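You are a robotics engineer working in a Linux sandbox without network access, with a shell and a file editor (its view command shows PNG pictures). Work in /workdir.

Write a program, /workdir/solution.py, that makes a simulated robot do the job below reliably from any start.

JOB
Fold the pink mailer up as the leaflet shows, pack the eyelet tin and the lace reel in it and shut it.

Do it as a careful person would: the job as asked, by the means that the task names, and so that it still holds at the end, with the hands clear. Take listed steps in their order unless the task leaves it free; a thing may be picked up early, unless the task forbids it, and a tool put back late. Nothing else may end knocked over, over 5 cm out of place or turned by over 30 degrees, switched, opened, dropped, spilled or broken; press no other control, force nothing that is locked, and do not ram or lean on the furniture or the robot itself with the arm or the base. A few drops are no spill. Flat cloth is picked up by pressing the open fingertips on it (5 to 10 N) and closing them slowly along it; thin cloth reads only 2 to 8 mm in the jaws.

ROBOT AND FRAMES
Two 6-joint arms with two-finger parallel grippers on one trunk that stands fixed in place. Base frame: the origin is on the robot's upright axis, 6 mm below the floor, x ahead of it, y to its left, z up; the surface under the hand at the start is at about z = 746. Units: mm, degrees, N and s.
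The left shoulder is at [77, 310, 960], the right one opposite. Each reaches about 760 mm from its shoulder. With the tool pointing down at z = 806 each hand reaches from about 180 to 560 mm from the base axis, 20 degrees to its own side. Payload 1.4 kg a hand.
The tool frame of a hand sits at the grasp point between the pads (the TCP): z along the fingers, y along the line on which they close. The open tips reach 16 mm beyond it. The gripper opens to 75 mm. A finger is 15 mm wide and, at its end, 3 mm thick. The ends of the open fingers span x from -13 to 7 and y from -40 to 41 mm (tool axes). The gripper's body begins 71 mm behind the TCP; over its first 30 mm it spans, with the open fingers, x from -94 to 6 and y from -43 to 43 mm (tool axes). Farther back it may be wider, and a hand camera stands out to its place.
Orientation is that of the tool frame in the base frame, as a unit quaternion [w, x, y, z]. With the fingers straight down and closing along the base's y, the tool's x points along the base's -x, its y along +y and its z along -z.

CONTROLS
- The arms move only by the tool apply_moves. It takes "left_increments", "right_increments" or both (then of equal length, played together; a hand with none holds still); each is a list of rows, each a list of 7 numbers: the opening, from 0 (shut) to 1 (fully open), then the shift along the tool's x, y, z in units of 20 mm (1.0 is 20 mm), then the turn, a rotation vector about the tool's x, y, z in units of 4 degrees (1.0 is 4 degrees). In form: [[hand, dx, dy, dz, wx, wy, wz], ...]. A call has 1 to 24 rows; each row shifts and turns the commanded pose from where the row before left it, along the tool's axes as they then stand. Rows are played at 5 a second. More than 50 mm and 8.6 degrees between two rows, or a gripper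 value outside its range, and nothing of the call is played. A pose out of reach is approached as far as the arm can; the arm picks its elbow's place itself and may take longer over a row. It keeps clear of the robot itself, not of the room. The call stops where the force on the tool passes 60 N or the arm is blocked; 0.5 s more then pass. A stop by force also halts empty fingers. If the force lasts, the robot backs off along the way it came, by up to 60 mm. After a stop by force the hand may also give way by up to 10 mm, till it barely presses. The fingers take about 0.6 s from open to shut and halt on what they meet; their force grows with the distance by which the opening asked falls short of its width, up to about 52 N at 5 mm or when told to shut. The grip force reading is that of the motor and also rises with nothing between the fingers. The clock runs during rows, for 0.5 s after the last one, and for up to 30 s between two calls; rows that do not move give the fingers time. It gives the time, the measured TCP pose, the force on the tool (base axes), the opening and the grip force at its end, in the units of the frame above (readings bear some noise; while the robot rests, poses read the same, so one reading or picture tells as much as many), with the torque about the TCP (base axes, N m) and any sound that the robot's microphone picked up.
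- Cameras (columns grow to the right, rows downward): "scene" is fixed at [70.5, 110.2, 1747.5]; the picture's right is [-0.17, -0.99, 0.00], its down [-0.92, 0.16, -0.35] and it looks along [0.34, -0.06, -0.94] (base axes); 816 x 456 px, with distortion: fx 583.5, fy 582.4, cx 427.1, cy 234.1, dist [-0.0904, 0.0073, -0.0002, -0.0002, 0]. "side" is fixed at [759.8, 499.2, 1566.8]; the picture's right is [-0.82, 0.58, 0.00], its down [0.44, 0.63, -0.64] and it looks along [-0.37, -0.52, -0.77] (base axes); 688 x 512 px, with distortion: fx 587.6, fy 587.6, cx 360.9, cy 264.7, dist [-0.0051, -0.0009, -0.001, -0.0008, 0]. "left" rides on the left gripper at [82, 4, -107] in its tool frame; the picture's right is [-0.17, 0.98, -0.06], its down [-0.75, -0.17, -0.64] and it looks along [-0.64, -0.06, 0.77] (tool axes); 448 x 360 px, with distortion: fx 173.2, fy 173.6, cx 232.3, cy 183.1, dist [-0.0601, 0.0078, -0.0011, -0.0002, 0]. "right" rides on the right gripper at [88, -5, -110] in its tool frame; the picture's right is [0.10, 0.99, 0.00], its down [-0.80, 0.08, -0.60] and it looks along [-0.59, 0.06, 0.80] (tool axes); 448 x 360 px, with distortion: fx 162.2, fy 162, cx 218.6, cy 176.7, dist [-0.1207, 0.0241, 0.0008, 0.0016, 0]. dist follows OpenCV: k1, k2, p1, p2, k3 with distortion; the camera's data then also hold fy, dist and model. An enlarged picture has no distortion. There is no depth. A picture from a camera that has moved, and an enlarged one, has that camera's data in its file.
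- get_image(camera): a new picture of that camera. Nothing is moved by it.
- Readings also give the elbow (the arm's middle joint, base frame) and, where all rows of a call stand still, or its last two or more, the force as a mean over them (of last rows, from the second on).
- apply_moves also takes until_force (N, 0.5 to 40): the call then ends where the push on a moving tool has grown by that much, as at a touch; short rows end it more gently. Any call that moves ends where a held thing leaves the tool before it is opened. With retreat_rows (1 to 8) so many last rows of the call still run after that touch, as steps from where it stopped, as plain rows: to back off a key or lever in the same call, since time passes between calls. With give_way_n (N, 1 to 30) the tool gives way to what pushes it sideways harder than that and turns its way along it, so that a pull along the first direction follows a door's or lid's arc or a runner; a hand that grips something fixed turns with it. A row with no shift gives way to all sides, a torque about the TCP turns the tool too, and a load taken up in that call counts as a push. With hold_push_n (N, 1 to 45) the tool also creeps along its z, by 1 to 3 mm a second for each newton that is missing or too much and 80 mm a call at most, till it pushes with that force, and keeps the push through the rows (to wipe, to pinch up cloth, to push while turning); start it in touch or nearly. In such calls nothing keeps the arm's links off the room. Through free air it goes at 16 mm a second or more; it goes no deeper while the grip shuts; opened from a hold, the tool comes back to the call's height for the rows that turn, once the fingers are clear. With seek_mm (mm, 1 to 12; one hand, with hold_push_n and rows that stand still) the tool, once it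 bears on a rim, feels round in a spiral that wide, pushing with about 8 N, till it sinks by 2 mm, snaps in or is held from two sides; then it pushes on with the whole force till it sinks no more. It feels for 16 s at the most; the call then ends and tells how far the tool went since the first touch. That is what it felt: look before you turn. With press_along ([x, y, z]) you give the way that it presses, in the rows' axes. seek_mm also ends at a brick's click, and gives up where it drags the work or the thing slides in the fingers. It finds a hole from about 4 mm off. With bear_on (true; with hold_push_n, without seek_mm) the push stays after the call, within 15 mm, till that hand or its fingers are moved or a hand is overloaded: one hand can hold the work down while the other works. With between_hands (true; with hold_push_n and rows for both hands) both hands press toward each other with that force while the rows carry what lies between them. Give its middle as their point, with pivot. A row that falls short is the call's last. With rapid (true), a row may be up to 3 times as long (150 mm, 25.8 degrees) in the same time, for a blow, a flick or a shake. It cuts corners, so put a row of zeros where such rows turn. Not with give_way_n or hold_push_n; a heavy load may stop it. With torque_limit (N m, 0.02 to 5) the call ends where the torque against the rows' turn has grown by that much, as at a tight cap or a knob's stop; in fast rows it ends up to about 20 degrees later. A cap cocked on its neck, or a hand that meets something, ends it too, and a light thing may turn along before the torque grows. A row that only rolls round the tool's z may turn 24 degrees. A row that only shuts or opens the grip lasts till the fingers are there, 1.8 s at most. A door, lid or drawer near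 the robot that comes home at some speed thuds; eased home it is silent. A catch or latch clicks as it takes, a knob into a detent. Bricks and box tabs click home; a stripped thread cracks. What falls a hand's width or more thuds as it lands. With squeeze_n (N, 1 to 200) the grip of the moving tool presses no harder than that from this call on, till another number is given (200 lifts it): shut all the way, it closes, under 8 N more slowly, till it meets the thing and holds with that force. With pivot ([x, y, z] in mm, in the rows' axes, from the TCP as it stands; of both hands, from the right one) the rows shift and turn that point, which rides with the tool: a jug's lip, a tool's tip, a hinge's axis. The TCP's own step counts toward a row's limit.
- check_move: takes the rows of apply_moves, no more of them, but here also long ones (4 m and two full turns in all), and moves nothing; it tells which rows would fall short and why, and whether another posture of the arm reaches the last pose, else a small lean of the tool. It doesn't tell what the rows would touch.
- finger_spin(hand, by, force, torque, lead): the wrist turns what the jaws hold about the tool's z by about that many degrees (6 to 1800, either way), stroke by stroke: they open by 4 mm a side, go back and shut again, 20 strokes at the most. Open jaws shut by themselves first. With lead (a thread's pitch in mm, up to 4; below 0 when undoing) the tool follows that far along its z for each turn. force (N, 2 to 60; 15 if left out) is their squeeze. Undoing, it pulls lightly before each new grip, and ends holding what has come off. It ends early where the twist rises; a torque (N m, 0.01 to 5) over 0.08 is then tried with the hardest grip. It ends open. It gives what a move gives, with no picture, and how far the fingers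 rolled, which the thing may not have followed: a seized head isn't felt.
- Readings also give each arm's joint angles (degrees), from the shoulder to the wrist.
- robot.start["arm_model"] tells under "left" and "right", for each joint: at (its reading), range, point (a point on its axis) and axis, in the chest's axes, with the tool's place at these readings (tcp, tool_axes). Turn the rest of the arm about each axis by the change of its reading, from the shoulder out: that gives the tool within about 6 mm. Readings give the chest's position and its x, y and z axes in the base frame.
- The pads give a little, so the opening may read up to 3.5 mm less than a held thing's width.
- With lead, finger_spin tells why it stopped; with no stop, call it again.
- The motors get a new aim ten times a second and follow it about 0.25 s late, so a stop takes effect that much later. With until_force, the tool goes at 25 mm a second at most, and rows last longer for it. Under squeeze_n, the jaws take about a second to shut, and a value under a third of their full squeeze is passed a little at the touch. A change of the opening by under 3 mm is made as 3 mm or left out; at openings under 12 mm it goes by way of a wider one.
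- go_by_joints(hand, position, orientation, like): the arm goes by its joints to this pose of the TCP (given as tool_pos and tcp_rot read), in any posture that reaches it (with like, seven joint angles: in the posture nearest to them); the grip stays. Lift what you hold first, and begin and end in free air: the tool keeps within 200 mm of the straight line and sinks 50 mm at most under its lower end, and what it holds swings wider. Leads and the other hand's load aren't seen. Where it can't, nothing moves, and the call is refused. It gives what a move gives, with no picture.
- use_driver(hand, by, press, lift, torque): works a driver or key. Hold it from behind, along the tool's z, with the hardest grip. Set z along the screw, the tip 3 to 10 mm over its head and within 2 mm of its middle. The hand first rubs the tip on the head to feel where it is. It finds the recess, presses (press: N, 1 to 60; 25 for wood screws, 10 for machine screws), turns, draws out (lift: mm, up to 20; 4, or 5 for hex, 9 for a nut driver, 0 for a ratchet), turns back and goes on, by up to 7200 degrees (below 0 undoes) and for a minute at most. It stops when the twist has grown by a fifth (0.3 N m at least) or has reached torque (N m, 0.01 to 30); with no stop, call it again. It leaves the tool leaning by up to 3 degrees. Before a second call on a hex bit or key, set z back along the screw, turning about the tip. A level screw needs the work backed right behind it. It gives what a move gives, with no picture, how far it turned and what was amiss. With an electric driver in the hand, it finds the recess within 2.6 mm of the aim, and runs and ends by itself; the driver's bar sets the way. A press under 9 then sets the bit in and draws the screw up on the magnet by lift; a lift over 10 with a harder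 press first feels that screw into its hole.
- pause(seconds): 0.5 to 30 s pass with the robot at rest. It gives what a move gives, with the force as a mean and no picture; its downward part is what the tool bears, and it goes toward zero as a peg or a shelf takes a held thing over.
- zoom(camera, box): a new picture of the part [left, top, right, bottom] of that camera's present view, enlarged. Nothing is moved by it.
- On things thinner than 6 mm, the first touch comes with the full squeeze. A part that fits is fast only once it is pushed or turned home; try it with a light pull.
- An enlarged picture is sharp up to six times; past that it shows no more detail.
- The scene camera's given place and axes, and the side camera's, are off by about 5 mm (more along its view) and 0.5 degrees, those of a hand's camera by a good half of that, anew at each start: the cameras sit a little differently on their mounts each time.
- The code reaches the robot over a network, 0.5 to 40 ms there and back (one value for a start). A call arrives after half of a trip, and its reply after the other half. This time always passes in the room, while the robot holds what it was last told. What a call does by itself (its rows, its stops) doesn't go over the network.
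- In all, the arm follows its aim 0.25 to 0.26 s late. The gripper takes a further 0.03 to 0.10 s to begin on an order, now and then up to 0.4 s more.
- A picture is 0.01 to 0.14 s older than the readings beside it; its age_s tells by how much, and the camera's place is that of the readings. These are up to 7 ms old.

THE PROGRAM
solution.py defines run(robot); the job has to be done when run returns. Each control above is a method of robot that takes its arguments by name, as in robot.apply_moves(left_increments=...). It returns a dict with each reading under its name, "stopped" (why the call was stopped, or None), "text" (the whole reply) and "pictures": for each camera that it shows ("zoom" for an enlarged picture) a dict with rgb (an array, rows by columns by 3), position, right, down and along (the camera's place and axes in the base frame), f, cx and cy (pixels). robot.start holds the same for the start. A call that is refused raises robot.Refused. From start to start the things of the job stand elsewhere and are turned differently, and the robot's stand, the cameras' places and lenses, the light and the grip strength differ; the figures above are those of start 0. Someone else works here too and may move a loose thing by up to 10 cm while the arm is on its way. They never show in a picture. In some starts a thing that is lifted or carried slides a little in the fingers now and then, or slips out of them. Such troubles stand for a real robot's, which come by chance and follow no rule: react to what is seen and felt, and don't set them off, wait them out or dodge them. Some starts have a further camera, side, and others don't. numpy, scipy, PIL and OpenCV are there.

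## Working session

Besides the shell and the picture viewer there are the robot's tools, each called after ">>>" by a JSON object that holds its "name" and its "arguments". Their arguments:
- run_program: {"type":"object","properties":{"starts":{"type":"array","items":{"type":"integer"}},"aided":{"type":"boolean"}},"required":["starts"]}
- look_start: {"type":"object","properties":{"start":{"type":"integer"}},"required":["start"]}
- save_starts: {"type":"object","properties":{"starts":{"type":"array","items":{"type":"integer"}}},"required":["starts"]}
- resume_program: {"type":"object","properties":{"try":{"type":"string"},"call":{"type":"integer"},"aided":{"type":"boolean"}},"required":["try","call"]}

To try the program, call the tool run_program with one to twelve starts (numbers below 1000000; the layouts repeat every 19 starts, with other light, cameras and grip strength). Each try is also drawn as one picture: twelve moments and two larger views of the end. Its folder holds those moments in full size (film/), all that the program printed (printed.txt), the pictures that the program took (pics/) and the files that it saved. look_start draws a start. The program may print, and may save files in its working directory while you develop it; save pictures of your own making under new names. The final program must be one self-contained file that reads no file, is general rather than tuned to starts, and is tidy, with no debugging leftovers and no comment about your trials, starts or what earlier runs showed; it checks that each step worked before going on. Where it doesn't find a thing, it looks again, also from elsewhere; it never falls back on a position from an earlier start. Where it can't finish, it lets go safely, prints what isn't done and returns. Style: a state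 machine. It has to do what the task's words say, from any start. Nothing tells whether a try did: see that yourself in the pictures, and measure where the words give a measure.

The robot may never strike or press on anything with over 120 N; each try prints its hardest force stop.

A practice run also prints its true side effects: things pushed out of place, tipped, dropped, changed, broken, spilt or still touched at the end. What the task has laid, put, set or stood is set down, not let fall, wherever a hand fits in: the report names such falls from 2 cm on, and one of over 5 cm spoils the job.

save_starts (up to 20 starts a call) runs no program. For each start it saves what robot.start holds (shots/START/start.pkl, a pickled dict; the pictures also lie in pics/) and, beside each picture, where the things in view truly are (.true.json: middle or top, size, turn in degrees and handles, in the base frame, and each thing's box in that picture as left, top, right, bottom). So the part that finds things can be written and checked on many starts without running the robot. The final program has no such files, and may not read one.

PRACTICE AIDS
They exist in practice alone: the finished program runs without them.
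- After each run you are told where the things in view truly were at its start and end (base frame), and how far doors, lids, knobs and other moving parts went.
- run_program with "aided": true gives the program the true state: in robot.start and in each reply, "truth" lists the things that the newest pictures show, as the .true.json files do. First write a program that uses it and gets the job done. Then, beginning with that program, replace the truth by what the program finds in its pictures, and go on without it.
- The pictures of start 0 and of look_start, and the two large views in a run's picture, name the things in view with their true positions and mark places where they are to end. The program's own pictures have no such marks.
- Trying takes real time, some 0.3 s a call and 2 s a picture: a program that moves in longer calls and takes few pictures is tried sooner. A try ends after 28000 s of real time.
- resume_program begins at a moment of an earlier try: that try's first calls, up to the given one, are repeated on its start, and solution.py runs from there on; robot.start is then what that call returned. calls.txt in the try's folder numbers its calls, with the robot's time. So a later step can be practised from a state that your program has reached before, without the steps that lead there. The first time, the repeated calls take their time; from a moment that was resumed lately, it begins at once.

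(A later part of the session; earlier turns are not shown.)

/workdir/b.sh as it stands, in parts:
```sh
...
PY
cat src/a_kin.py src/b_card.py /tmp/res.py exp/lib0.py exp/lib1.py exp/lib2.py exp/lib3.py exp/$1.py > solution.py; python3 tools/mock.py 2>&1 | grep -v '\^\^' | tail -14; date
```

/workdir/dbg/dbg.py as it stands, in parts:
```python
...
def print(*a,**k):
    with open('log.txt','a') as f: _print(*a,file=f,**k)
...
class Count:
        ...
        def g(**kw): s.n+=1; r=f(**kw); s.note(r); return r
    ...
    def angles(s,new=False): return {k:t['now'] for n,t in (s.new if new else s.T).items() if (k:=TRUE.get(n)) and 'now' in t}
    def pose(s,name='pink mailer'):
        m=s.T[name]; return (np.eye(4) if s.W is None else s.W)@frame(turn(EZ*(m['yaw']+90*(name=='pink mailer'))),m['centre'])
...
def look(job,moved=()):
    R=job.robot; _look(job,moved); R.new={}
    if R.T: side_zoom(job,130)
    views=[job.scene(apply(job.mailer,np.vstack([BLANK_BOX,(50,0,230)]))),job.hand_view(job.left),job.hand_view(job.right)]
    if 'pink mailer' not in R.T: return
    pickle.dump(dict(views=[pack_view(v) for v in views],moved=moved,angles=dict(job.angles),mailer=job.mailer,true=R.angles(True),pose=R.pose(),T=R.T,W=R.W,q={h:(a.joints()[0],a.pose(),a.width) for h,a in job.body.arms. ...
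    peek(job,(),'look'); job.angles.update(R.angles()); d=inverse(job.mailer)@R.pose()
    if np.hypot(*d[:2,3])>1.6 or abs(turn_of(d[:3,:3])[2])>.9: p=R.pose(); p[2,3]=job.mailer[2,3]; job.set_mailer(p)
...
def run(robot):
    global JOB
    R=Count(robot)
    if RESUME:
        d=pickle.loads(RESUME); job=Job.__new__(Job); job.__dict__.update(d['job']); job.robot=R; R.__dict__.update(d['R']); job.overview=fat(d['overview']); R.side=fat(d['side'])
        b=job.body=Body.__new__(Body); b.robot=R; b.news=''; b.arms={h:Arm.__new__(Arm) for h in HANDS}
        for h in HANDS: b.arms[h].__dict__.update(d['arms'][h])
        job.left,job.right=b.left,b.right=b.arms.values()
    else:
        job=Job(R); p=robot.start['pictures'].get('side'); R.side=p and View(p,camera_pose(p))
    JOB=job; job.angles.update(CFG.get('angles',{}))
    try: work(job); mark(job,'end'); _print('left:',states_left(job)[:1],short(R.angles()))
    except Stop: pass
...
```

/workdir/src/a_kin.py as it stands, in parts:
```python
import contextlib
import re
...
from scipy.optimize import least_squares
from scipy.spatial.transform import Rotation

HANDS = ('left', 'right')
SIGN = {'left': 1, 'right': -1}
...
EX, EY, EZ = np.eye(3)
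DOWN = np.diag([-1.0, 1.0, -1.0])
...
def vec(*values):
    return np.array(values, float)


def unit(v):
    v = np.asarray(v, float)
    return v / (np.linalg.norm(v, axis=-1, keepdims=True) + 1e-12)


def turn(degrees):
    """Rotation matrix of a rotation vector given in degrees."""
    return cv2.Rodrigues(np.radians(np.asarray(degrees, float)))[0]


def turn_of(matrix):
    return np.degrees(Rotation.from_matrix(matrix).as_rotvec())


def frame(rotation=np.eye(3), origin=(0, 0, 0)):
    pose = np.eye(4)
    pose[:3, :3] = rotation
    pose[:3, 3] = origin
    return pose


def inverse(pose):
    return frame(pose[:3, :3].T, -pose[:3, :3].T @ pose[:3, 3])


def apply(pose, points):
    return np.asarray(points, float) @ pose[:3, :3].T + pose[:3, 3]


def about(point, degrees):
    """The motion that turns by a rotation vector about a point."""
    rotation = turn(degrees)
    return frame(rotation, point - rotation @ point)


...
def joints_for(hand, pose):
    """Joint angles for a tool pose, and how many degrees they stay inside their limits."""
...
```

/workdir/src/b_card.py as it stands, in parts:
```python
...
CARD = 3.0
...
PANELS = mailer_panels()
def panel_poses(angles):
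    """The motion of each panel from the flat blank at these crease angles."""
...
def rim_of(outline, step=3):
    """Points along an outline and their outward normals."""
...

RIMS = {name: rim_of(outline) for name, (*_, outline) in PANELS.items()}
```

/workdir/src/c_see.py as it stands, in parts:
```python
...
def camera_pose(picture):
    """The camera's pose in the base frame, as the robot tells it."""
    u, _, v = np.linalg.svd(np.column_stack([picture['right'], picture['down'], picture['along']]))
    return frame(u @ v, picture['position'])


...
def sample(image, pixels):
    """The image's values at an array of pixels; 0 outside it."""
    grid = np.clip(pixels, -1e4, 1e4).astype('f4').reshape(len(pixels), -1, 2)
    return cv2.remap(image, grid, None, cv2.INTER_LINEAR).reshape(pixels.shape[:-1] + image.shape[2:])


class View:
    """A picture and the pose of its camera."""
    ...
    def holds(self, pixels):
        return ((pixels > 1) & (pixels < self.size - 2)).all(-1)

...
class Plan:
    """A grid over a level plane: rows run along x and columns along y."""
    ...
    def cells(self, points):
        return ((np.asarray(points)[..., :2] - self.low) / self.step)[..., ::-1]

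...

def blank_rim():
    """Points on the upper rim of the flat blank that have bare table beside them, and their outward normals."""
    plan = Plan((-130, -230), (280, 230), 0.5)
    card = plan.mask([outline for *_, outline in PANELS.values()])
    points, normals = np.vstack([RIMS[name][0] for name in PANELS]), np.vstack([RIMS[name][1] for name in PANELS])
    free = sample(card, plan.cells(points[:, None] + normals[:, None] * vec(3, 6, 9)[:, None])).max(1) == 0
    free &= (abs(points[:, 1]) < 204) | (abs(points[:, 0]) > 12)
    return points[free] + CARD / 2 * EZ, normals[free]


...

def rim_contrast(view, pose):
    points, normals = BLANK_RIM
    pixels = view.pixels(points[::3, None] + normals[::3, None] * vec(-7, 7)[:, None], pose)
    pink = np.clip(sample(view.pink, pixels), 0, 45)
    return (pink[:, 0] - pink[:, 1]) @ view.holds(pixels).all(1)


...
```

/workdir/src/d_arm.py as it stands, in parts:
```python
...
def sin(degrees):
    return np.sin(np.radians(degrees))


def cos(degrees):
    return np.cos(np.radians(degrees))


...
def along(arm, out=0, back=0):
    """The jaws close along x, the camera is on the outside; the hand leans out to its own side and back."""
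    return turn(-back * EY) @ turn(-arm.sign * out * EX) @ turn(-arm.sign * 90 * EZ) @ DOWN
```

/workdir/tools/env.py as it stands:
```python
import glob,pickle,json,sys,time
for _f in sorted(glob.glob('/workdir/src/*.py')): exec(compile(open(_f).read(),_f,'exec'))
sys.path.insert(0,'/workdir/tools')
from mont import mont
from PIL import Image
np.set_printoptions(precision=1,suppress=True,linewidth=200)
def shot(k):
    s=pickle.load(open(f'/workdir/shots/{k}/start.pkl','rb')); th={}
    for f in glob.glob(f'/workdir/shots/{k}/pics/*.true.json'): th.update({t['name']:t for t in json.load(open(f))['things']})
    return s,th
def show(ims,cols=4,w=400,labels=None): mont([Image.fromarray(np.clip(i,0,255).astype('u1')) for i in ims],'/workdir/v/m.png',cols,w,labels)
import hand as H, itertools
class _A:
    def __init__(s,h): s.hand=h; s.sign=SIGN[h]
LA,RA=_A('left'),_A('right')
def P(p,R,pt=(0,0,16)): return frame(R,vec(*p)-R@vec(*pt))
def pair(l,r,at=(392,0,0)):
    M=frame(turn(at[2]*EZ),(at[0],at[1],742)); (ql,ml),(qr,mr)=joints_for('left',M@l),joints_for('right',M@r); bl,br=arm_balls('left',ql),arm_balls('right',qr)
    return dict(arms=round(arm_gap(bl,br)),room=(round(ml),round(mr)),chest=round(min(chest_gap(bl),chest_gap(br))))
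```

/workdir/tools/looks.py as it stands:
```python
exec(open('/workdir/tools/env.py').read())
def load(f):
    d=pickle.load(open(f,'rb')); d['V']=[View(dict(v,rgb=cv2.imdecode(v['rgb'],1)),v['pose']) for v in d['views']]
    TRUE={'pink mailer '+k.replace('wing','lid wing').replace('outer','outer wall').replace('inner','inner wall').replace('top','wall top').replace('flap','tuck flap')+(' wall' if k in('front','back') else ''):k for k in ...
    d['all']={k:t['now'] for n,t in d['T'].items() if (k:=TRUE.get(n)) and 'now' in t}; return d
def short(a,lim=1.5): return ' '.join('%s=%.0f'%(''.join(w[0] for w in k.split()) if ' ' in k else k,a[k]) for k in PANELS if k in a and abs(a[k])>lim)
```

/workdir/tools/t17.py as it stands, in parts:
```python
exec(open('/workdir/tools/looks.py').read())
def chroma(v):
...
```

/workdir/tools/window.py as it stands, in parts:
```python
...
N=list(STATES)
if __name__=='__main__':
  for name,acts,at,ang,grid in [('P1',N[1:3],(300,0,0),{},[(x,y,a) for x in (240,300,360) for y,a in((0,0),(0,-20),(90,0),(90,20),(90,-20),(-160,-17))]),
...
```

```bash
cd /workdir; python3 - <<'E'
import re
s=open('src/b_card.py').read()
s=s.replace('''RIMS = {name: rim_of(outline) for name, (*_, outline) in PANELS.items()}
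''','''SLABS = [np.vstack([outline + CARD / 2 * EZ, outline - CARD / 2 * EZ]) for *_, outline in PANELS.values()]
''')
open('src/b_card.py','w').write(s)
s=open('src/c_see.py').read()
a=s.index('def blank_rim():'); b=s.index('def rim_contrast')
s=s[:a]+'''BLANK_PLAN = Plan((-130, -230), (280, 230), 0.5)
BLANK_PANELS = np.max([BLANK_PLAN.mask([outline]) * (k + 1) for k, (*_, outline) in enumerate(PANELS.values())], 0)


def blank_rim(*clear):
    """Points on the blank's cut edge with no card at these distances beside them, their normals and panels."""
    rims = [rim_of(outline) for *_, outline in PANELS.values()]
    points, normals = map(np.vstack, zip(*rims))
    owners = np.repeat(range(len(rims)), [len(rim) for rim, _ in rims])
    free = sample(BLANK_PANELS, BLANK_PLAN.cells(points[:, None] + normals[:, None] * vec(*clear)[:, None])).max(1) == 0
    free &= (abs(points[:, 1]) < 204) | (abs(points[:, 0]) > 12)
    return points[free], normals[free], owners[free]


BLANK_RIM = blank_rim(3, 6, 9)[0] + CARD / 2 * EZ, blank_rim(3, 6, 9)[1]


'''+s[b:]
open('src/c_see.py','w').write(s)
E
cat > src/c_tfit.py <<'E'


# ---------------------------------------------------------------- seeing how the mailer is folded

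CUT_POINTS, CUT_NORMALS, CUT_PANELS = blank_rim(1.2)
SLAB_CORNERS = np.vstack(SLABS)
SLAB_PANELS = np.repeat(range(len(SLABS)), [len(slab) for slab in SLABS])
SLAB_ENDS = np.cumsum([len(slab) for slab in SLABS])[:-1]


def placed_panels(pose, angles):
    poses = panel_poses(angles)
    return pose @ np.array([poses[name] for name in PANELS])


def on_panels(poses, points):
    return np.einsum('nij,nj->ni', poses[:, :3, :3], points) + poses[:, :3, 3]


def hidden(points, eye, poses):
    """Which points have a panel between them and the eye."""
    eyes = np.einsum('pi,pij->pj', eye - poses[:, :3, 3], poses[:, :3, :3])[:, None]
    rays = (points - eye) @ poses[:, :3, :3]
    share = -eyes[..., 2] / (rays[..., 2] + 1e-9)
    panels = sample(BLANK_PANELS, np.round(BLANK_PLAN.cells(eyes + share[..., None] * rays)))
    return ((panels == np.arange(1, len(poses) + 1)[:, None]) & (share > 0) & (share < 0.996)).any(0)


class Evidence:
    """What a view tells of the mailer: where it shows pink card and, from above, the card's fluted cut edges."""

    def __init__(self, view, middle, weight, edges):
        self.view, self.edges = view, None
        red, green, _ = cv2.split(view.rgb)
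        chroma = view.pink / (red + green + 30)
        around = Plan(middle[:2] - 260, middle[:2] + 260, 8).pixels(view, middle[2])
        around = around[view.holds(around)]
        self.card = np.clip((chroma - np.percentile(sample(chroma, around), 35) - 0.06) / 0.04, -1, 1)
        self.card = np.maximum(self.card, -np.clip(4 * green / np.median(sample(green, around)) - 1.2, 0.1, 1))
        self.worth = weight * (np.linalg.norm(view.pose[:3, 3] - middle) / view.focal[0]) ** 2
        if edges:
            self.edges = np.clip(np.sqrt(abs(cv2.cornerMinEigenVal(np.log(green + 25), 5))) / 0.1 - 0.25, -1, 1)

    def outline(self, poses):
        mask = np.zeros(self.card.shape, 'u1')
        pixels = np.clip(self.view.pixels(on_panels(poses[SLAB_PANELS], SLAB_CORNERS)), -2e3, 2e3)
        for corners in np.split(np.round(16 * pixels).astype('i4'), SLAB_ENDS):
            cv2.fillConvexPoly(mask, cv2.convexHull(corners), 1, shift=4)
        return mask

    def score(self, poses):
        """How well the view bears these poses of the panels out, in square millimetres of card."""
        mask = self.outline(poses)
        score = self.worth * cv2.mean(self.card, mask)[0] * cv2.countNonZero(mask)
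        if self.edges is not None:
            eye, points = self.view.pose[:3, 3], on_panels(poses[CUT_PANELS], CUT_POINTS)
            facing = ((on_panels(poses[CUT_PANELS], CUT_POINTS + CUT_NORMALS) - points) * unit(eye - points)).sum(1)
            points, facing = points[facing > 0], facing[facing > 0]
            score += 25 * sample(self.edges, self.view.pixels(points)) @ (facing * ~hidden(points, eye, poses))
        return score


def climb(score, start, spread, rounds):
    """Seeks the highest score near a start: tries points round it, and draws their spread after the best ones."""
    chance, best = np.random.default_rng(0), (score(start), start)
    mean, shape = start, np.diag(spread ** 2)
    for _ in range(rounds):
        steps = chance.multivariate_normal(0 * start, shape, 10)
        tried = sorted(((score(x), x) for x in mean + np.vstack([steps, -steps])), key=lambda pair: -pair[0])
        steps = np.array([x for _, x in tried[:5]]) - mean
        mean, shape = mean + steps.mean(0), 0.72 * shape + 0.04 * steps.T @ steps
        best = max(best, tried[0], key=lambda pair: pair[0])
    return best[1]


def fit_mailer(evidence, pose, angles, moved):
    """The mailer's pose and crease angles that match the views best. The moved creases may be at any angle."""
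    names = list(PANELS)
    before = vec(0, 0, 0, *(angles[name] for name in names))
    middle = on_panels(placed_panels(pose, angles)[SLAB_PANELS], SLAB_CORNERS).mean(0)
    cost = vec(0, 0, 0, *(0.3 if name in moved else 6 for name in names))

    def shape(x):
        return frame(origin=(*x[:2], 0)) @ about(middle, x[2] * EZ) @ pose, dict(zip(names, x[3:]))

    def score(x):
        poses = placed_panels(*shape(x))
        return sum(view.score(poses) for view in evidence) - cost @ np.minimum(abs(x - before), 40)

    def scan(x, axes, *ranges):
        steps = [np.eye(len(x))[axes].T @ step for step in itertools.product(*ranges)]
        return max([x] + [x + step for step in steps], key=score)

    def refine(x, axes, spread, rounds):
        basis = np.eye(len(x))[axes]
        spreads = spread * np.r_[1, 1, 0.7, [1.5] * (len(axes) - 3)]
        return x + climb(lambda step: score(x + step @ basis), 0 * spreads, spreads, rounds) @ basis

    x, free = before, [3 + names.index(name) for name in moved]
    for step in (64, 32, 32, 16, 16, 8, 4):
        x = scan(x, [0, 1, 2], (-step, 0, step), (-step, 0, step), (-step / 2, 0, step / 2))
    for spread in (4, 2):
        for axis in free:
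            x = scan(x, [axis], np.arange(-12, 150, 4) - x[axis])
        for pair in itertools.combinations(free, 2) if spread > 2 else ():
            x = scan(x, list(pair), *(np.arange(0, 121, 12) - x[axis] for axis in pair))
        x = refine(x, sorted({0, 1, 2, 3 + names.index('back'), *free}), spread, 12)
        for axis in range(4, len(x)):
            x = scan(x, [axis], spread * vec(-7, -5, -3, -2, -1, 1, 2, 3, 5, 7))
    return shape(refine(x, [0, 1, 2] + free, 0.7, 6))
E
sed -i 's/^import contextlib/import contextlib\nimport itertools/' src/a_kin.py
cat > tools/ev.py <<'E'
exec(open('/workdir/tools/looks.py').read())
import multiprocessing as mp, os
cv2.setNumThreads(1)
def evid(d): 
    m=d['mailer'][:3,3]; return [Evidence(d['V'][0],m,1,True)]+[Evidence(v,m,.4,False) for v in d['V'][1:]]
def one(f):
    d=load(f); t=time.time(); E=evid(d); pose,ang=fit_mailer(E,d['mailer'],d['angles'],d['moved']); e=inverse(d['pose'])@pose; p=inverse(d['pose'])@d['mailer']
    return '%s prior %s err %s %.1f | %s | %.1fs'%(f[5:-4].replace('start','').replace('look_',''),p[:2,3].round(),e[:2,3],turn_of(e[:3,:3])[2],' '.join('%s%s %.0f/%.0f'%('*'*(k in d['moved']),''.join(w[0] for w in k.split()) if ' ' in k else k,ang[k],a) for k,a in d['true'].items() if abs(ang[k]-a)>3.5),time.time()-t)
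def draw(d,pose,ang):
    ims=[]
    for E in evid(d):
        im=E.view.rgb.clip(0,255).astype('u1').copy(); im=cv2.resize(im,None,fx=2,fy=2); P=placed_panels(pose,ang); pts=[]
        for T,(*_,o) in zip(P,PANELS.values()): px=E.view.pixels(apply(T,o))*2+.5; pts.append(px); cv2.polylines(im,[np.round(px*16).astype('i4')],True,(0,255,0),1,cv2.LINE_AA,4)
        c=np.vstack(pts); lo=np.maximum(c.min(0)-40,0).astype(int); hi=(c.max(0)+40).astype(int); ev=np.dstack([E.card*127+128,E.card*127+128 if E.edges is None else E.edges*200+55,E.card*127+128]); ev=cv2.resize(ev,None,fx=2,fy=2)
        ims+=[im[lo[1]:hi[1],lo[0]:hi[0]],ev[lo[1]:hi[1],lo[0]:hi[0]]]
    return ims[::2]+ims[1::2]
if __name__=='__main__':
    if sys.argv[1]=='show':
        d=load(sys.argv[2]); pose,ang=fit_mailer(evid(d),d['mailer'],d['angles'],d['moved']); print(short(ang)); print(short(d['true'])); show(draw(d,pose,ang),3,450)
    else:
        for l in mp.Pool(2).imap(one,sys.argv[1:]): print(l)
E
export OMP_NUM_THREADS=1; python3 tools/ev.py runs/065_start38/look_*.pkl
```

```text
065_38/054 prior [ 0. -0.] err [ 0.2 -0.1] 0.0 |  | 1.4s
065_38/082 prior [-1.  1.] err [-0.1  0.4] -0.1 |  | 1.5s
065_38/112 prior [-3.  0.] err [-0.7  0.4] 0.0 |  | 1.4s
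065_38/129 prior [0. 0.] err [-0.1 -0.6] 0.0 | rbe 94/90 | 1.5s
065_38/146 prior [-0.  1.] err [-0.1 -0.3] -0.2 |  | 1.4s
065_38/164 prior [-1.  2.] err [-0.2  0.2] -0.1 |  | 1.4s
065_38/172 prior [-5. -3.] err [-1.   0.4] -0.6 |  | 1.2s
065_38/191 prior [-10.  -1.] err [-0.8  0.3] -0.5 | li 4/-0 rt 4/0 | 1.6s
065_38/202 prior [0. 0.] err [-1.1  0.3] -0.5 |  | 1.3s
065_38/219 prior [-0.  1.] err [-0.1  0.5] -0.5 |  | 1.3s
065_38/252 prior [3. 1.] err [-0.2  0.3] 0.0 |  | 1.3s
065_38/285 prior [4. 1.] err [-0.4  0.7] 0.3 |  | 1.3s
065_38/313 prior [1. 8.] err [-0.1  0.9] 0.1 |  | 2.0s
065_38/323 prior [2. 0.] err [-0.4  0.5] 0.1 | rfe 89/73 ro 43/0 rt -33/1 ri -19/1 | 1.4s
065_38/338 prior [-1.  3.] err [ 0.1 -0. ] 0.1 | *lt 92/83 | 2.4s
065_38/366 prior [ 2. -5.] err [-0.2  0.5] -0.5 | *ri 16/2 *rt 45/57 lbe 104/90 | 2.0s
065_38/389 prior [ 0. -1.] err [-0.3  0. ] 0.1 |  | 2.5s
065_38/420 prior [-7. -3.] err [ 0.3 -0. ] 0.2 |  | 1.4s
065_38/449 prior [-10.  -1.] err [-0.6  0.1] -0.5 |  | 1.4s
065_38/478 prior [-2.  1.] err [-0.1  0.7] -0.3 |  | 1.4s
065_38/511 prior [-2.  2.] err [ 0.1 -0. ] -0.4 |  | 1.3s
065_38/527 prior [-2.  2.] err [-0.1 -0. ] 0.3 |  | 1.3s
065_38/551 prior [3. 2.] err [-0.8  0.2] -0.1 |  | 1.5s
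```

```bash
cd /workdir; export OMP_NUM_THREADS=1; python3 tools/ev.py runs/065_start{19,57,76}/look_*.pkl runs/06[6-9]*/look_*.pkl
```

```text
065_19/054 prior [ 0. -0.] err [ 0. -0.] 0.0 |  | 1.1s
065_19/082 prior [-2. -0.] err [-1.2  0.7] -0.1 |  | 1.2s
065_19/109 prior [-2.  1.] err [-1.   0.1] 0.1 |  | 1.2s
065_19/127 prior [-1.  1.] err [-0.9 -0.3] 0.2 |  | 1.3s
065_19/145 prior [-3.  3.] err [-0.8  0.5] 0.2 |  | 1.3s
065_19/154 prior [6. 2.] err [-1. -0.] 0.2 | rw 4/0 | 1.2s
065_19/173 prior [-10.  -1.] err [-0.3  0.7] 0.2 | rt 4/0 rw 4/0 | 1.6s
065_19/184 prior [0. 0.] err [-1.   0.7] 0.2 | rw 4/0 | 1.4s
065_19/201 prior [-1.  2.] err [-0.7  0.5] 0.2 |  | 1.4s
065_19/234 prior [4. 3.] err [-0.3  0.9] -0.3 |  | 1.4s
065_19/267 prior [ 2. -3.] err [-0.5  0.6] 0.3 |  | 1.3s
065_19/295 prior [1. 5.] err [-1.1  0.4] 0.3 | *li 9/25 *lt 52/37 rw 4/0 | 1.9s
065_19/305 prior [-2.  2.] err [ 1.1 -0.4] 1.1 | ro -17/0 ri -7/1 | 1.5s
065_19/322 prior [1. 4.] err [ 0.8 -0. ] -0.8 | *lt 97/79 | 2.7s
065_19/350 prior [-2. -4.] err [-0.  -0.1] -0.1 | *ri 32/2 *rt 30/54 | 2.2s
065_19/375 prior [0. 0.] err [-1.4 -1. ] 0.4 | *rt 85/56 *ri 11/42 | 2.8s
065_19/400 prior [-6. -8.] err [-0.5 -0.2] -0.0 | *ri 87/60 *rt 3/30 | 2.8s
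065_19/428 prior [-1.  2.] err [-0.8  0.2] 0.5 | *ri 29/54 *rt 53/28 *ro 8/12 | 2.2s
065_19/456 prior [ 1. -4.] err [-0.1  0.7] 0.0 | *ri 75/53 *rt 6/27 | 2.3s
065_19/484 prior [-3.  5.] err [-0.5  1. ] -0.2 | *ri 75/53 *rt 5/27 | 2.3s
065_57/054 prior [ 0. -0.] err [ 0. -0.] 0.0 |  | 1.3s
065_57/082 prior [-1.  1.] err [-0.1  0.7] -0.2 |  | 1.4s
065_57/111 prior [-3.  0.] err [-0.5  0.3] 0.1 |  | 1.4s
065_57/128 prior [-0.  2.] err [-0.6  1. ] -0.6 |  | 1.5s
065_57/145 prior [-1.  1.] err [-0.8  0.8] -0.7 |  | 1.5s
065_57/162 prior [-2.  2.] err [-0.6 -0.1] -0.5 |  | 1.5s
065_57/179 prior [-0.  1.] err [-0.6  0.6] -0.5 |  | 1.5s
065_57/187 prior [-5. -0.] err [-0.3  0.4] -0.1 |  | 1.4s
065_57/205 prior [-11.  -0.] err [-0.6  1. ] 0.3 | lt -4/-0 rt 4/0 lo 4/0 | 1.9s
065_57/216 prior [0. 0.] err [-0.9  0.9] 0.2 |  | 1.6s
065_57/234 prior [-1.  1.] err [-0.9  0.2] 0.1 |  | 1.6s
065_57/265 prior [3. 3.] err [-0.7  0.3] -0.1 |  | 1.6s
065_57/298 prior [6. 0.] err [ 0.  -0.1] -0.1 |  | 1.6s
065_57/326 prior [2. 6.] err [-0.   0.4] 0.2 | *li 23/16 | 2.2s
065_57/336 prior [3. 0.] err [ 0.8 -0.1] 1.1 | rfe 87/76 ro -41/1 rt -17/1 ri -17/1 | 1.6s
065_57/355 prior [-1.  6.] err [-1.  -1.1] -0.0 | *lt 123/81 | 2.8s
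065_57/383 prior [-4. -3.] err [-1.  -0.4] -0.0 | *ri -4/2 lt 91/81 *ro 54/49 | 2.2s
065_57/408 prior [-1. -1.] err [-0.1  0.6] -0.5 | *rt -8/58 *ri 114/47 *ro 57/51 rbe 98/90 | 2.5s
065_57/433 prior [-7. -8.] err [-0.5 -1.4] 0.3 | *ri 2/22 *rt 97/75 lt 85/81 li 104/98 | 2.5s
065_57/461 prior [-3.  0.] err [0.2 1.1] -0.5 | *ri 60/15 *rt 24/63 | 2.0s
065_57/489 prior [-3.  2.] err [0.1 0.9] -0.4 | *ri 39/14 *rt 42/62 | 2.0s
065_57/517 prior [-6.  6.] err [-0.5  1.4] 0.2 | *rt 68/63 | 2.0s
065_76/054 prior [0. 0.] err [-0.1  0.1] -0.1 |  | 1.1s
065_76/082 prior [-0.  1.] err [-0.1  0.9] -0.1 |  | 1.2s
065_76/111 prior [-1.  1.] err [-1.1  0.7] -0.2 |  | 1.3s
065_76/129 prior [-0.  1.] err [-0.8  0.5] -0.5 | rw 4/0 | 1.3s
065_76/147 prior [-0.  1.] err [-0.5  0.4] -0.5 | rw 6/0 | 1.3s
065_76/165 prior [-0.  1.] err [0.1 0.7] -0.6 | rbe 94/90 | 1.3s
065_76/173 prior [3. 2.] err [-0.4  1. ] -0.5 | rw 4/0 | 1.3s
065_76/182 prior [2. 0.] err [-0.9  0.4] -0.2 |  | 1.3s
065_76/190 prior [ 2. -1.] err [-0.2 -0. ] -0.2 |  | 1.3s
065_76/199 prior [1. 0.] err [-0.4  0.2] -0.3 |  | 1.3s
066_19/401 prior [-5. -2.] err [-0.9  0.1] 0.1 | *ri 38/55 *rt 45/26 | 2.5s
067_19/396 prior [-0.  1.] err [-0.9  0. ] 0.4 | *rt 119/79 | 2.5s
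068_19/398 prior [4. 1.] err [-0.5  0.4] -0.7 | *rt 102/83 | 2.5s
069_38/390 prior [0. 1.] err [ 1.  -0.2] 0.0 | *ri 23/91 | 2.5s
069_38/444 prior [-6.  1.] err [0.7 0.5] 0.0 |  | 1.4s
```

```bash
cd /workdir; python3 - <<'E'
s=open('src/c_tfit.py').read()
s=s.replace('''            score += 25 * sample(self.edges, self.view.pixels(points)) @ (facing * ~hidden(points, eye, poses))
''','''            pixels = self.view.pixels(points)
            seen = self.view.holds(pixels) & ~hidden(points, eye, poses)
            pixels, facing = pixels[seen], facing[seen]
            crowd = np.maximum(1 - cdist(pixels, pixels) / 6, 0).sum(1)
            score += 50 * sample(self.edges, pixels) @ (facing / crowd) if seen.any() else 0
''')
open('src/c_tfit.py','w').write(s)
s=open('src/a_kin.py').read()
s=s.replace('from scipy.spatial.transform','from scipy.spatial.distance import cdist\nfrom scipy.spatial.transform')
open('src/a_kin.py','w').write(s)
s=open('tools/ev.py').read()
s=s.replace("d=load(f); t=time.time();","d=load(f); t=time.time(); spoil(d,f);").replace("def one(f):","""def spoil(d,f):
    if os.environ.get('SPOIL'):
        r=np.random.default_rng(int(f[-7:-4])); a=r.uniform(0,360); d['mailer']=frame(origin=(100*cos(a),100*sin(a),0))@d['mailer']@frame(turn(r.uniform(-30,30)*EZ))
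def one(f):""")
s=s.replace("for l in mp.Pool(2).imap(one,sys.argv[1:]): print(l)","for l in mp.Pool(2).imap(one,sys.argv[1:]):\n            if l: print(l)")
s=s.replace("    return '%s prior","""    for h in HANDS:
        for a in (ang,d['true']):
            if h+' top' in d['true'] and h+' inner' in d['true']: a[h+' inner']+=a[h+' top']; a[h+' top']=0
    if np.hypot(*e[:2,3])<2 and abs(e[1,0])<.02 and all(abs(ang[k]-a)<5 for k,a in d['true'].items()): return
    return '%s prior""")
open('tools/ev.py','w').write(s)
E
export OMP_NUM_THREADS=1; python3 tools/ev.py runs/06[5-9]*/look_*.pkl; echo; SPOIL=1 python3 tools/ev.py runs/06[5-9]*/look_*.pkl
```

```text
065_19/305 prior [-2.  2.] err [ 1.6 -0.6] 1.3 | rfe 78/74 ro -19/0 ri -4/2 | 2.5s
065_19/322 prior [1. 4.] err [0.  0.3] -0.6 | *lt 92/79 | 4.3s
065_38/323 prior [2. 0.] err [1.  0.6] 0.5 | rfe 89/73 ro 43/0 ri -38/2 | 2.0s
065_38/338 prior [-1.  3.] err [-0.7  0.3] 0.2 | *lt 88/83 | 3.6s
065_38/389 prior [ 0. -1.] err [0.1 0. ] 0.2 | *rt 74/80 | 3.4s
065_57/336 prior [3. 0.] err [-0.2  0.3] 0.6 | rfe 87/76 ro -41/1 ri -33/2 | 2.4s
065_57/355 prior [-1.  6.] err [-0.6 -0.2] 0.0 | *lt 88/81 | 3.7s
065_57/461 prior [-3.  0.] err [-0.1 -0.2] -0.4 | *ri 84/78 | 3.2s
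065_76/147 prior [-0.  1.] err [-0.5  0.4] -0.5 | rw 6/0 | 1.9s
067_19/396 prior [-0.  1.] err [-0.5  0.4] 0.2 | *rt 95/79 | 3.0s
068_19/398 prior [4. 1.] err [-0.7  0.7] -0.5 | *rt 118/83 | 2.9s
069_38/390 prior [0. 1.] err [ 0.3 -0.3] 0.1 | *ri 160/179 | 2.9s

065_19/322 prior [-40.  95.] err [-0.5  0.6] -0.3 | *lt 91/79 | 3.7s
065_38/219 prior [-37. -92.] err [-0.   0.4] -0.4 | li 6/-0 | 2.3s
065_38/313 prior [-65. -68.] err [-0.4  0.7] 0.2 | ri -4/2 | 3.2s
065_38/323 prior [-17.  98.] err [32.2 29.1] 29.3 | ro -29/0 rw 30/0 back 97/87 front 50/83 | 2.2s
065_38/338 prior [  1. -97.] err [-0.2 -0.2] -0.0 | *lt 101/83 | 3.8s
065_57/326 prior [96. 40.] err [-0.8  0.1] 0.2 | ri -4/3 | 2.4s
065_57/336 prior [ 99. -29.] err [3.1 0.3] 2.6 | ro -41/1 rw 8/0 front 80/84 ri -31/2 | 1.6s
065_57/461 prior [ 51. -84.] err [-0.6  0.6] -0.1 | *ri 84/78 *ro 9/12 | 2.3s
065_57/489 prior [-73. -69.] err [-0.3 -1. ] 0.0 | *ri 83/76 | 2.3s
067_19/396 prior [-76.  66.] err [-0.7  0. ] 0.6 | lw -4/0 *rt 87/79 | 3.1s
068_19/398 prior [ 35. -94.] err [-1.   0.6] -0.6 | *rt 91/83 | 2.9s
069_38/390 prior [-69. -71.] err [ 0.1 -0. ] 0.3 | *ri 167/179 | 2.9s
```

```bash
cd /workdir
cat > tools/t18.py <<'E'
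exec(open('/workdir/tools/looks.py').read())
ims=[]; plan=Plan((140,-460),(760,460),2)
for k in range(19):
    s,th=shot(k); m=th['pink mailer']; p=s['pictures']['scene']; v=View(p,camera_pose(p)); im=sample(v.rgb,plan.pixels(v,m['centre'][2])).clip(0,255).astype('u1').copy()
    for *_,o in PANELS.values(): cv2.polylines(im,[plan.cells(o+(335,-20,0)).round().astype('i4')],True,(0,255,0),1)
    ims.append(im[::-1,::-1])
show(ims,4,460)
print(th.keys())
E
python3 tools/t18.py
```

```text
dict_keys(['pink mailer', 'eyelet tin', 'pink mailer inside', 'lace reel', 'spacer strip', 'board rest', 'pink mailer right back ear', 'pink mailer right lid wing', 'pink mailer right inner wall', 'pink mailer right wall top', 'book page', 'book back board'])
```

View /workdir/v/m.png

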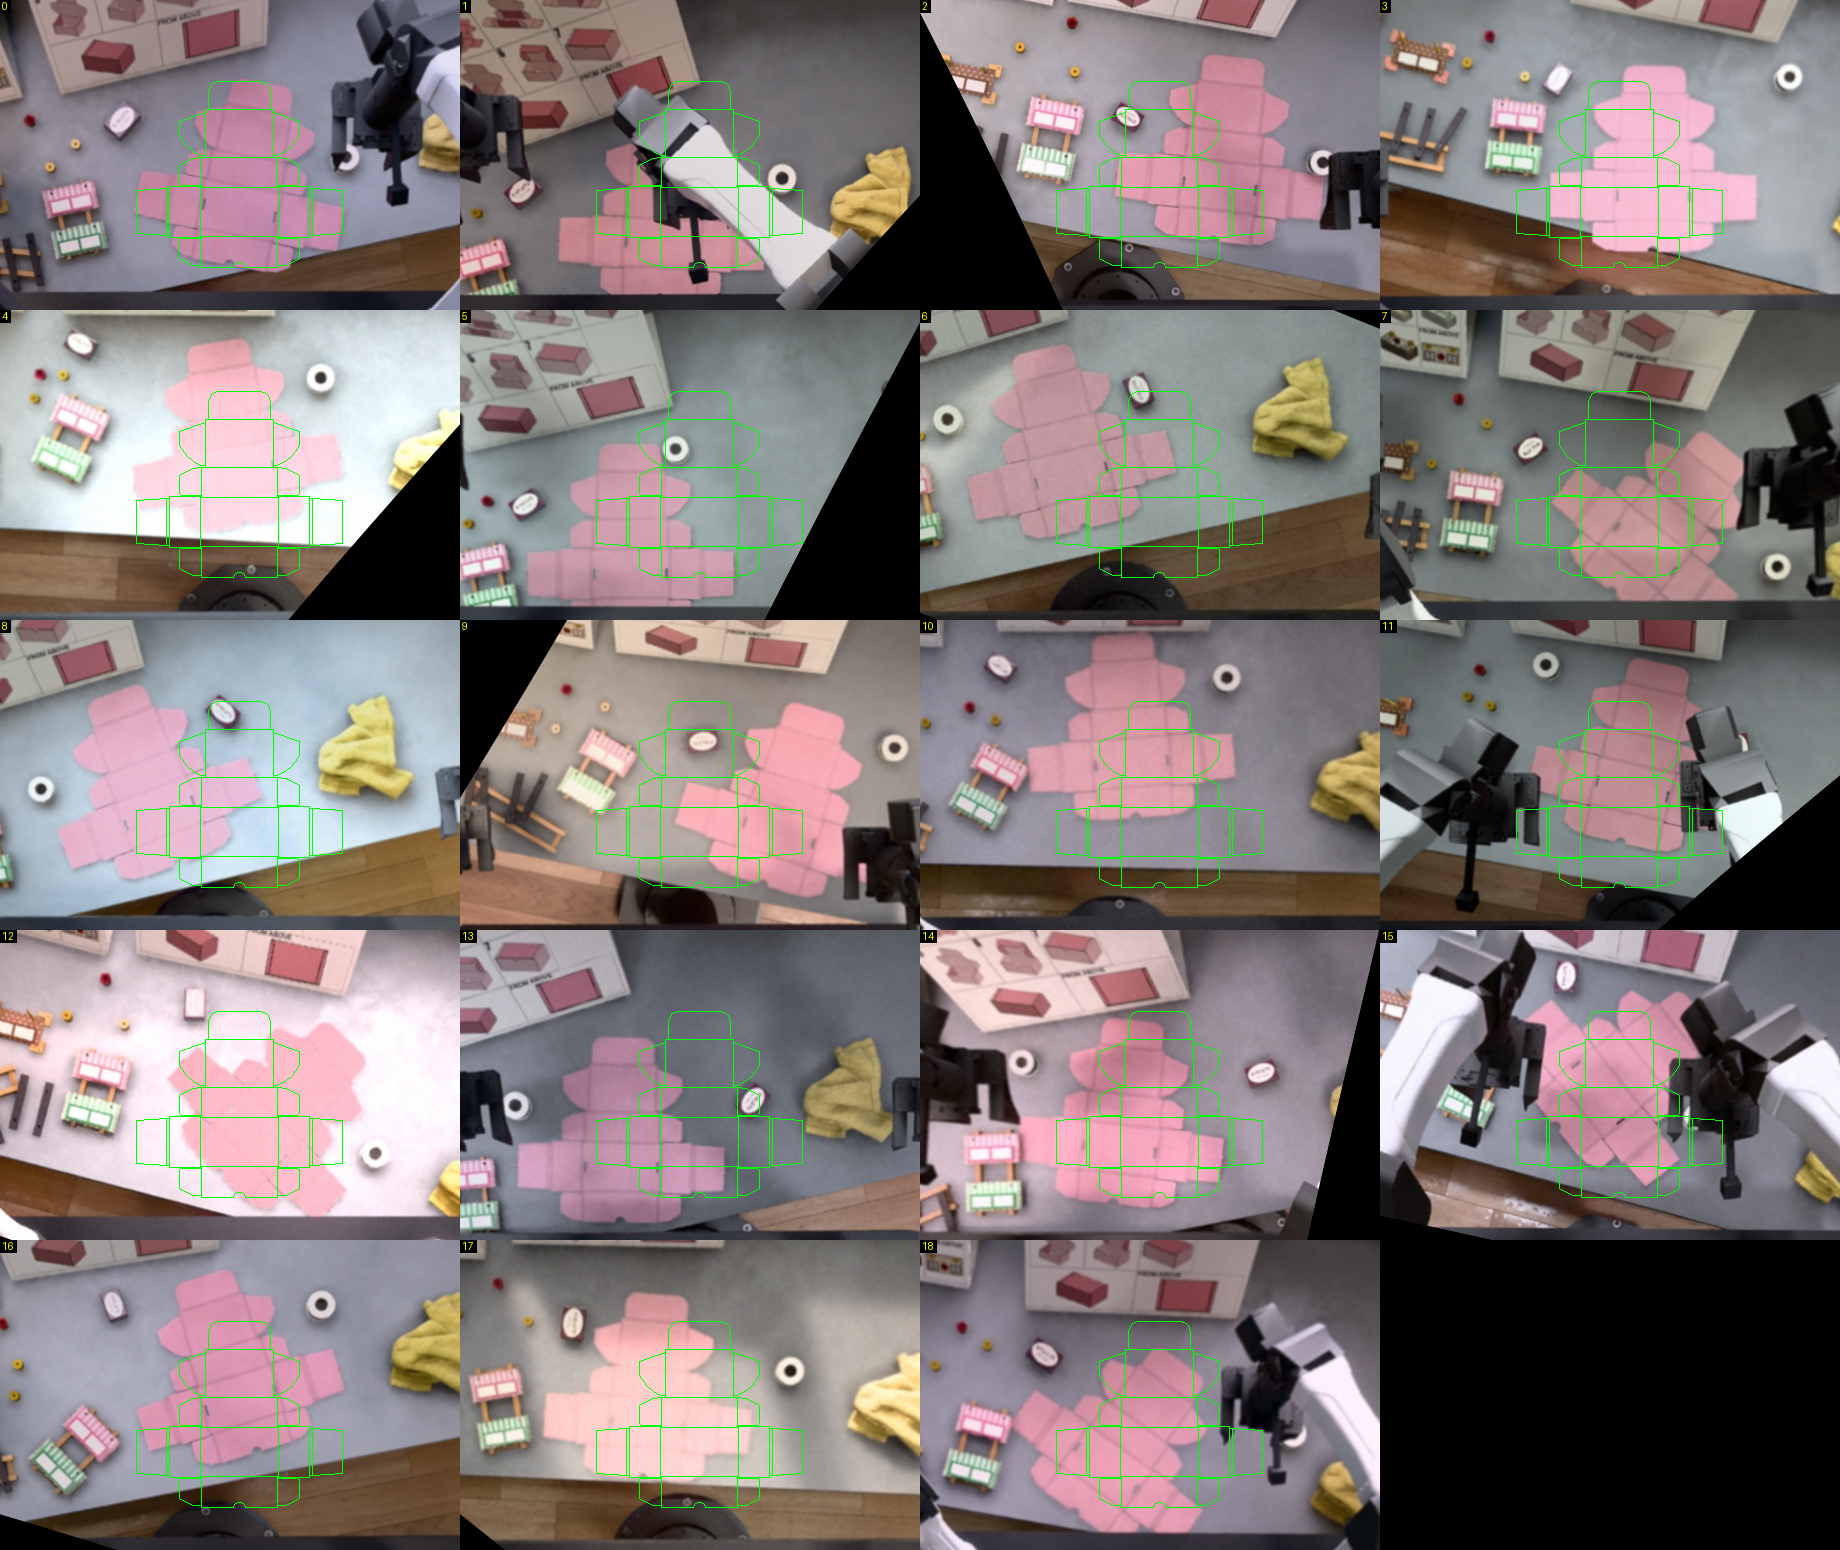

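```bash
cd /workdir; cat > tools/t19.py <<'E'
exec(open('/workdir/tools/looks.py').read())
def room(h,p,head,lean):
    R=turn(head*EZ)@turn(-lean*EY)@DOWN; return joints_for(h,P(p,R))[1]
for lean in (0,15,30,40,46):
    print(lean,[ (hd,max([r for r in range(300,760,5) if room('left',(60+r,300,748),hd,lean)>0] or [0])) for hd in (0,20,40,60,90)])
print('rolled',[(l,max(r for r in range(300,790,5) if joints_for('left',P((60+r,300,760),along(LA,0,l)))[1]>0)) for l in (30,45,55,65)])
for k in range(19):
    s,th=shot(k); o=[]
    for n in ('eyelet tin','lace reel'):
        if n not in th: continue
        t=th[n]; c=vec(*t['centre']); h='left' if c[1]>0 else 'right'; d=c-(60,300*SIGN[h],0); b=np.degrees(np.arctan2(d[1],d[0]))
        o.append('%s %s r=%.0f size %s'%(n[-4:],c.round(),np.hypot(*d[:2]),t['size'])+(' rel yaw %.0f tilt %s'%((t['yaw']-b+90)%180-90,t['tilt']) if 'tin' in n else ' tilt %s'%t['tilt']))
    print(k,*o)
print(th['eyelet tin'],th['lace reel'],th['pink mailer inside'],th['book page'],th['board rest'])
E
python3 tools/t19.py
```

```text
0 [(0, 480), (20, 480), (40, 490), (60, 500), (90, 520)]
15 [(0, 545), (20, 545), (40, 540), (60, 535), (90, 525)]
30 [(0, 615), (20, 610), (40, 595), (60, 565), (90, 515)]
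40 [(0, 655), (20, 650), (40, 625), (60, 585), (90, 510)]
46 [(0, 680), (20, 670), (40, 640), (60, 595), (90, 500)]
rolled [(30, 650), (45, 705), (55, 730), (65, 750)]
0  tin [511. 215. 754.] r=459 size [65.0, 45.0, 16.0] rel yaw -31 tilt 0 reel [ 435. -224.  755.] r=383 size [51.0, 48.0, 18.0] tilt 0
1  tin [370. 323. 749.] r=311 size [64.0, 45.0, 16.0] rel yaw -54 tilt 0 reel [ 392. -189.  750.] r=350 size [55.0, 52.0, 19.0] tilt 0
2  tin [517.  48. 750.] r=522 size [56.0, 39.0, 18.0] rel yaw 88 tilt 0 reel [ 427. -336.  750.] r=369 size [49.0, 46.0, 17.0] tilt 0
3  tin [591.  98. 752.] r=568 size [57.0, 40.0, 18.0] rel yaw -12 tilt 0 reel [ 594. -360.  751.] r=537 size [49.0, 46.0, 17.0] tilt 0
4  tin [687. 296. 750.] r=627 size [58.0, 40.0, 16.0] rel yaw 60 tilt 0 reel [ 616. -177.  751.] r=569 size [52.0, 50.0, 18.0] tilt 0
5  tin [370. 318. 741.] r=311 size [60.0, 42.0, 16.0] rel yaw -60 tilt 0 reel [479.  22. 741.] r=503 size [49.0, 47.0, 17.0] tilt 0
6  tin [597.   7. 749.] r=612 size [63.0, 44.0, 17.0] rel yaw 53 tilt 0 reel [538. 385. 750.] r=485 size [54.0, 52.0, 19.0] tilt 0
7  tin [466. 153. 742.] r=432 size [59.0, 42.0, 17.0] rel yaw -37 tilt 0 reel [ 230. -335.  742.] r=174 size [50.0, 48.0, 17.0] tilt 0
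8  tin [570.   6. 746.] r=589 size [62.0, 43.0, 16.0] rel yaw 78 tilt 0 reel [415. 370. 747.] r=362 size [50.0, 47.0, 17.0] tilt 0
9  tin [513. -26. 744.] r=529 size [60.0, 42.0, 17.0] rel yaw 65 tilt 0 reel [ 499. -405.  745.] r=451 size [52.0, 49.0, 18.0] tilt 0
10  tin [659. 292. 745.] r=599 size [56.0, 39.0, 18.0] rel yaw 56 tilt 0 reel [ 635. -157.  745.] r=593 size [53.0, 50.0, 18.0] tilt 0
11  tin [ 500. -251.  751.] r=443 size [62.0, 44.0, 18.0] rel yaw 3 tilt 0 reel [665. 130. 751.] r=628 size [50.0, 47.0, 17.0] tilt 0
12  tin [591.  62. 738.] r=582 size [59.0, 41.0, 16.0] rel yaw 23 tilt 0 reel [ 296. -293.  740.] r=236 size [53.0, 51.0, 18.0] tilt 0
13  tin [ 420. -139.  753.] r=394 size [63.0, 44.0, 17.0] rel yaw -63 tilt 0 reel [412. 330. 754.] r=353 size [53.0, 50.0, 18.0] tilt 0
14  tin [ 473. -219.  746.] r=421 size [60.0, 42.0, 18.0] rel yaw -82 tilt 0 reel [494. 256. 745.] r=436 size [49.0, 46.0, 17.0] tilt 0
15  tin [664.  92. 753.] r=639 size [61.0, 42.0, 17.0] rel yaw 13 tilt 0 reel [ 388. -167.  753.] r=354 size [48.0, 46.0, 17.0] tilt 0
16  tin [622. 224. 742.] r=567 size [57.0, 40.0, 17.0] rel yaw 28 tilt 0 reel [ 619. -188.  744.] r=570 size [55.0, 52.0, 19.0] tilt 0
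17  tin [589. 230. 749.] r=534 size [65.0, 45.0, 18.0] rel yaw -0 tilt 0 reel [ 491. -199.  750.] r=443 size [54.0, 51.0, 19.0] tilt 0
18  tin [524. 195. 742.] r=476 size [64.0, 45.0, 18.0] rel yaw 67 tilt 0 reel [ 372. -297.  742.] r=312 size [52.0, 49.0, 18.0] tilt 0
{'name': 'eyelet tin', 'centre': [524.0, 195.0, 742.0], 'size': [64.0, 45.0, 18.0], 'yaw': -126.0, 'tilt': 0, 'foot_top_z': [733.0, 751.0], 'box': [116, 199, 140, 217]} {'name': 'lace reel', 'centre': [372.0, -297.0, 742.0], 'size': [52.0, 49.0, 18.0], 'yaw': 16.0, 'tilt': 0, 'foot_top_z': [733.0, 751.0]} {'name': 'pink mailer inside', 'top': [307.0, 69.0, 736.0], 'size': [112.0, 71.0], 'yaw': -125.0} {'name': 'book page', 'centre': [298.0, 338.0, 747.0], 'size': [105.0, 55.0, 7.0], 'yaw': -105.0, 'tilt': 0, 'foot_top_z': [743.0, 750.0], 'box': [100, 108, 159, 141]} {'name': 'board rest', 'centre': [334.0, 545.0, 738.0], 'size': [50.0, 215.0, 10.0], 'yaw': -10.0, 'tilt': 0, 'foot_top_z': [733.0, 742.0], 'box': [180, 108, 283, 134]}
```

```bash
cd /workdir; cat > tools/t20.py <<'E'
exec(open('/workdir/tools/looks.py').read())
ims=[]; plan=Plan((140,-460),(780,460),2)
for k in (0,2,3,4,5,8,9,12,13,14,17,18):
    s,th=shot(k); m=th['pink mailer']; p=s['pictures']['scene']; v=View(p,camera_pose(p)); px=plan.pixels(v,m['centre'][2])
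    L=np.log(sample(v.rgb,px)+20); g=np.hypot(cv2.Sobel(L,-1,1,0),cv2.Sobel(L,-1,0,1)).max(-1)/8
    im=np.zeros(g.shape+(3,)); im[g>.012]=(0,0,160); im[g>.02]=(0,200,0); im[g>.035]=255
    ims.append(im[::-1,::-1])
show(ims,4,460)
E
python3 tools/t20.py
```

```text
(no output)
```

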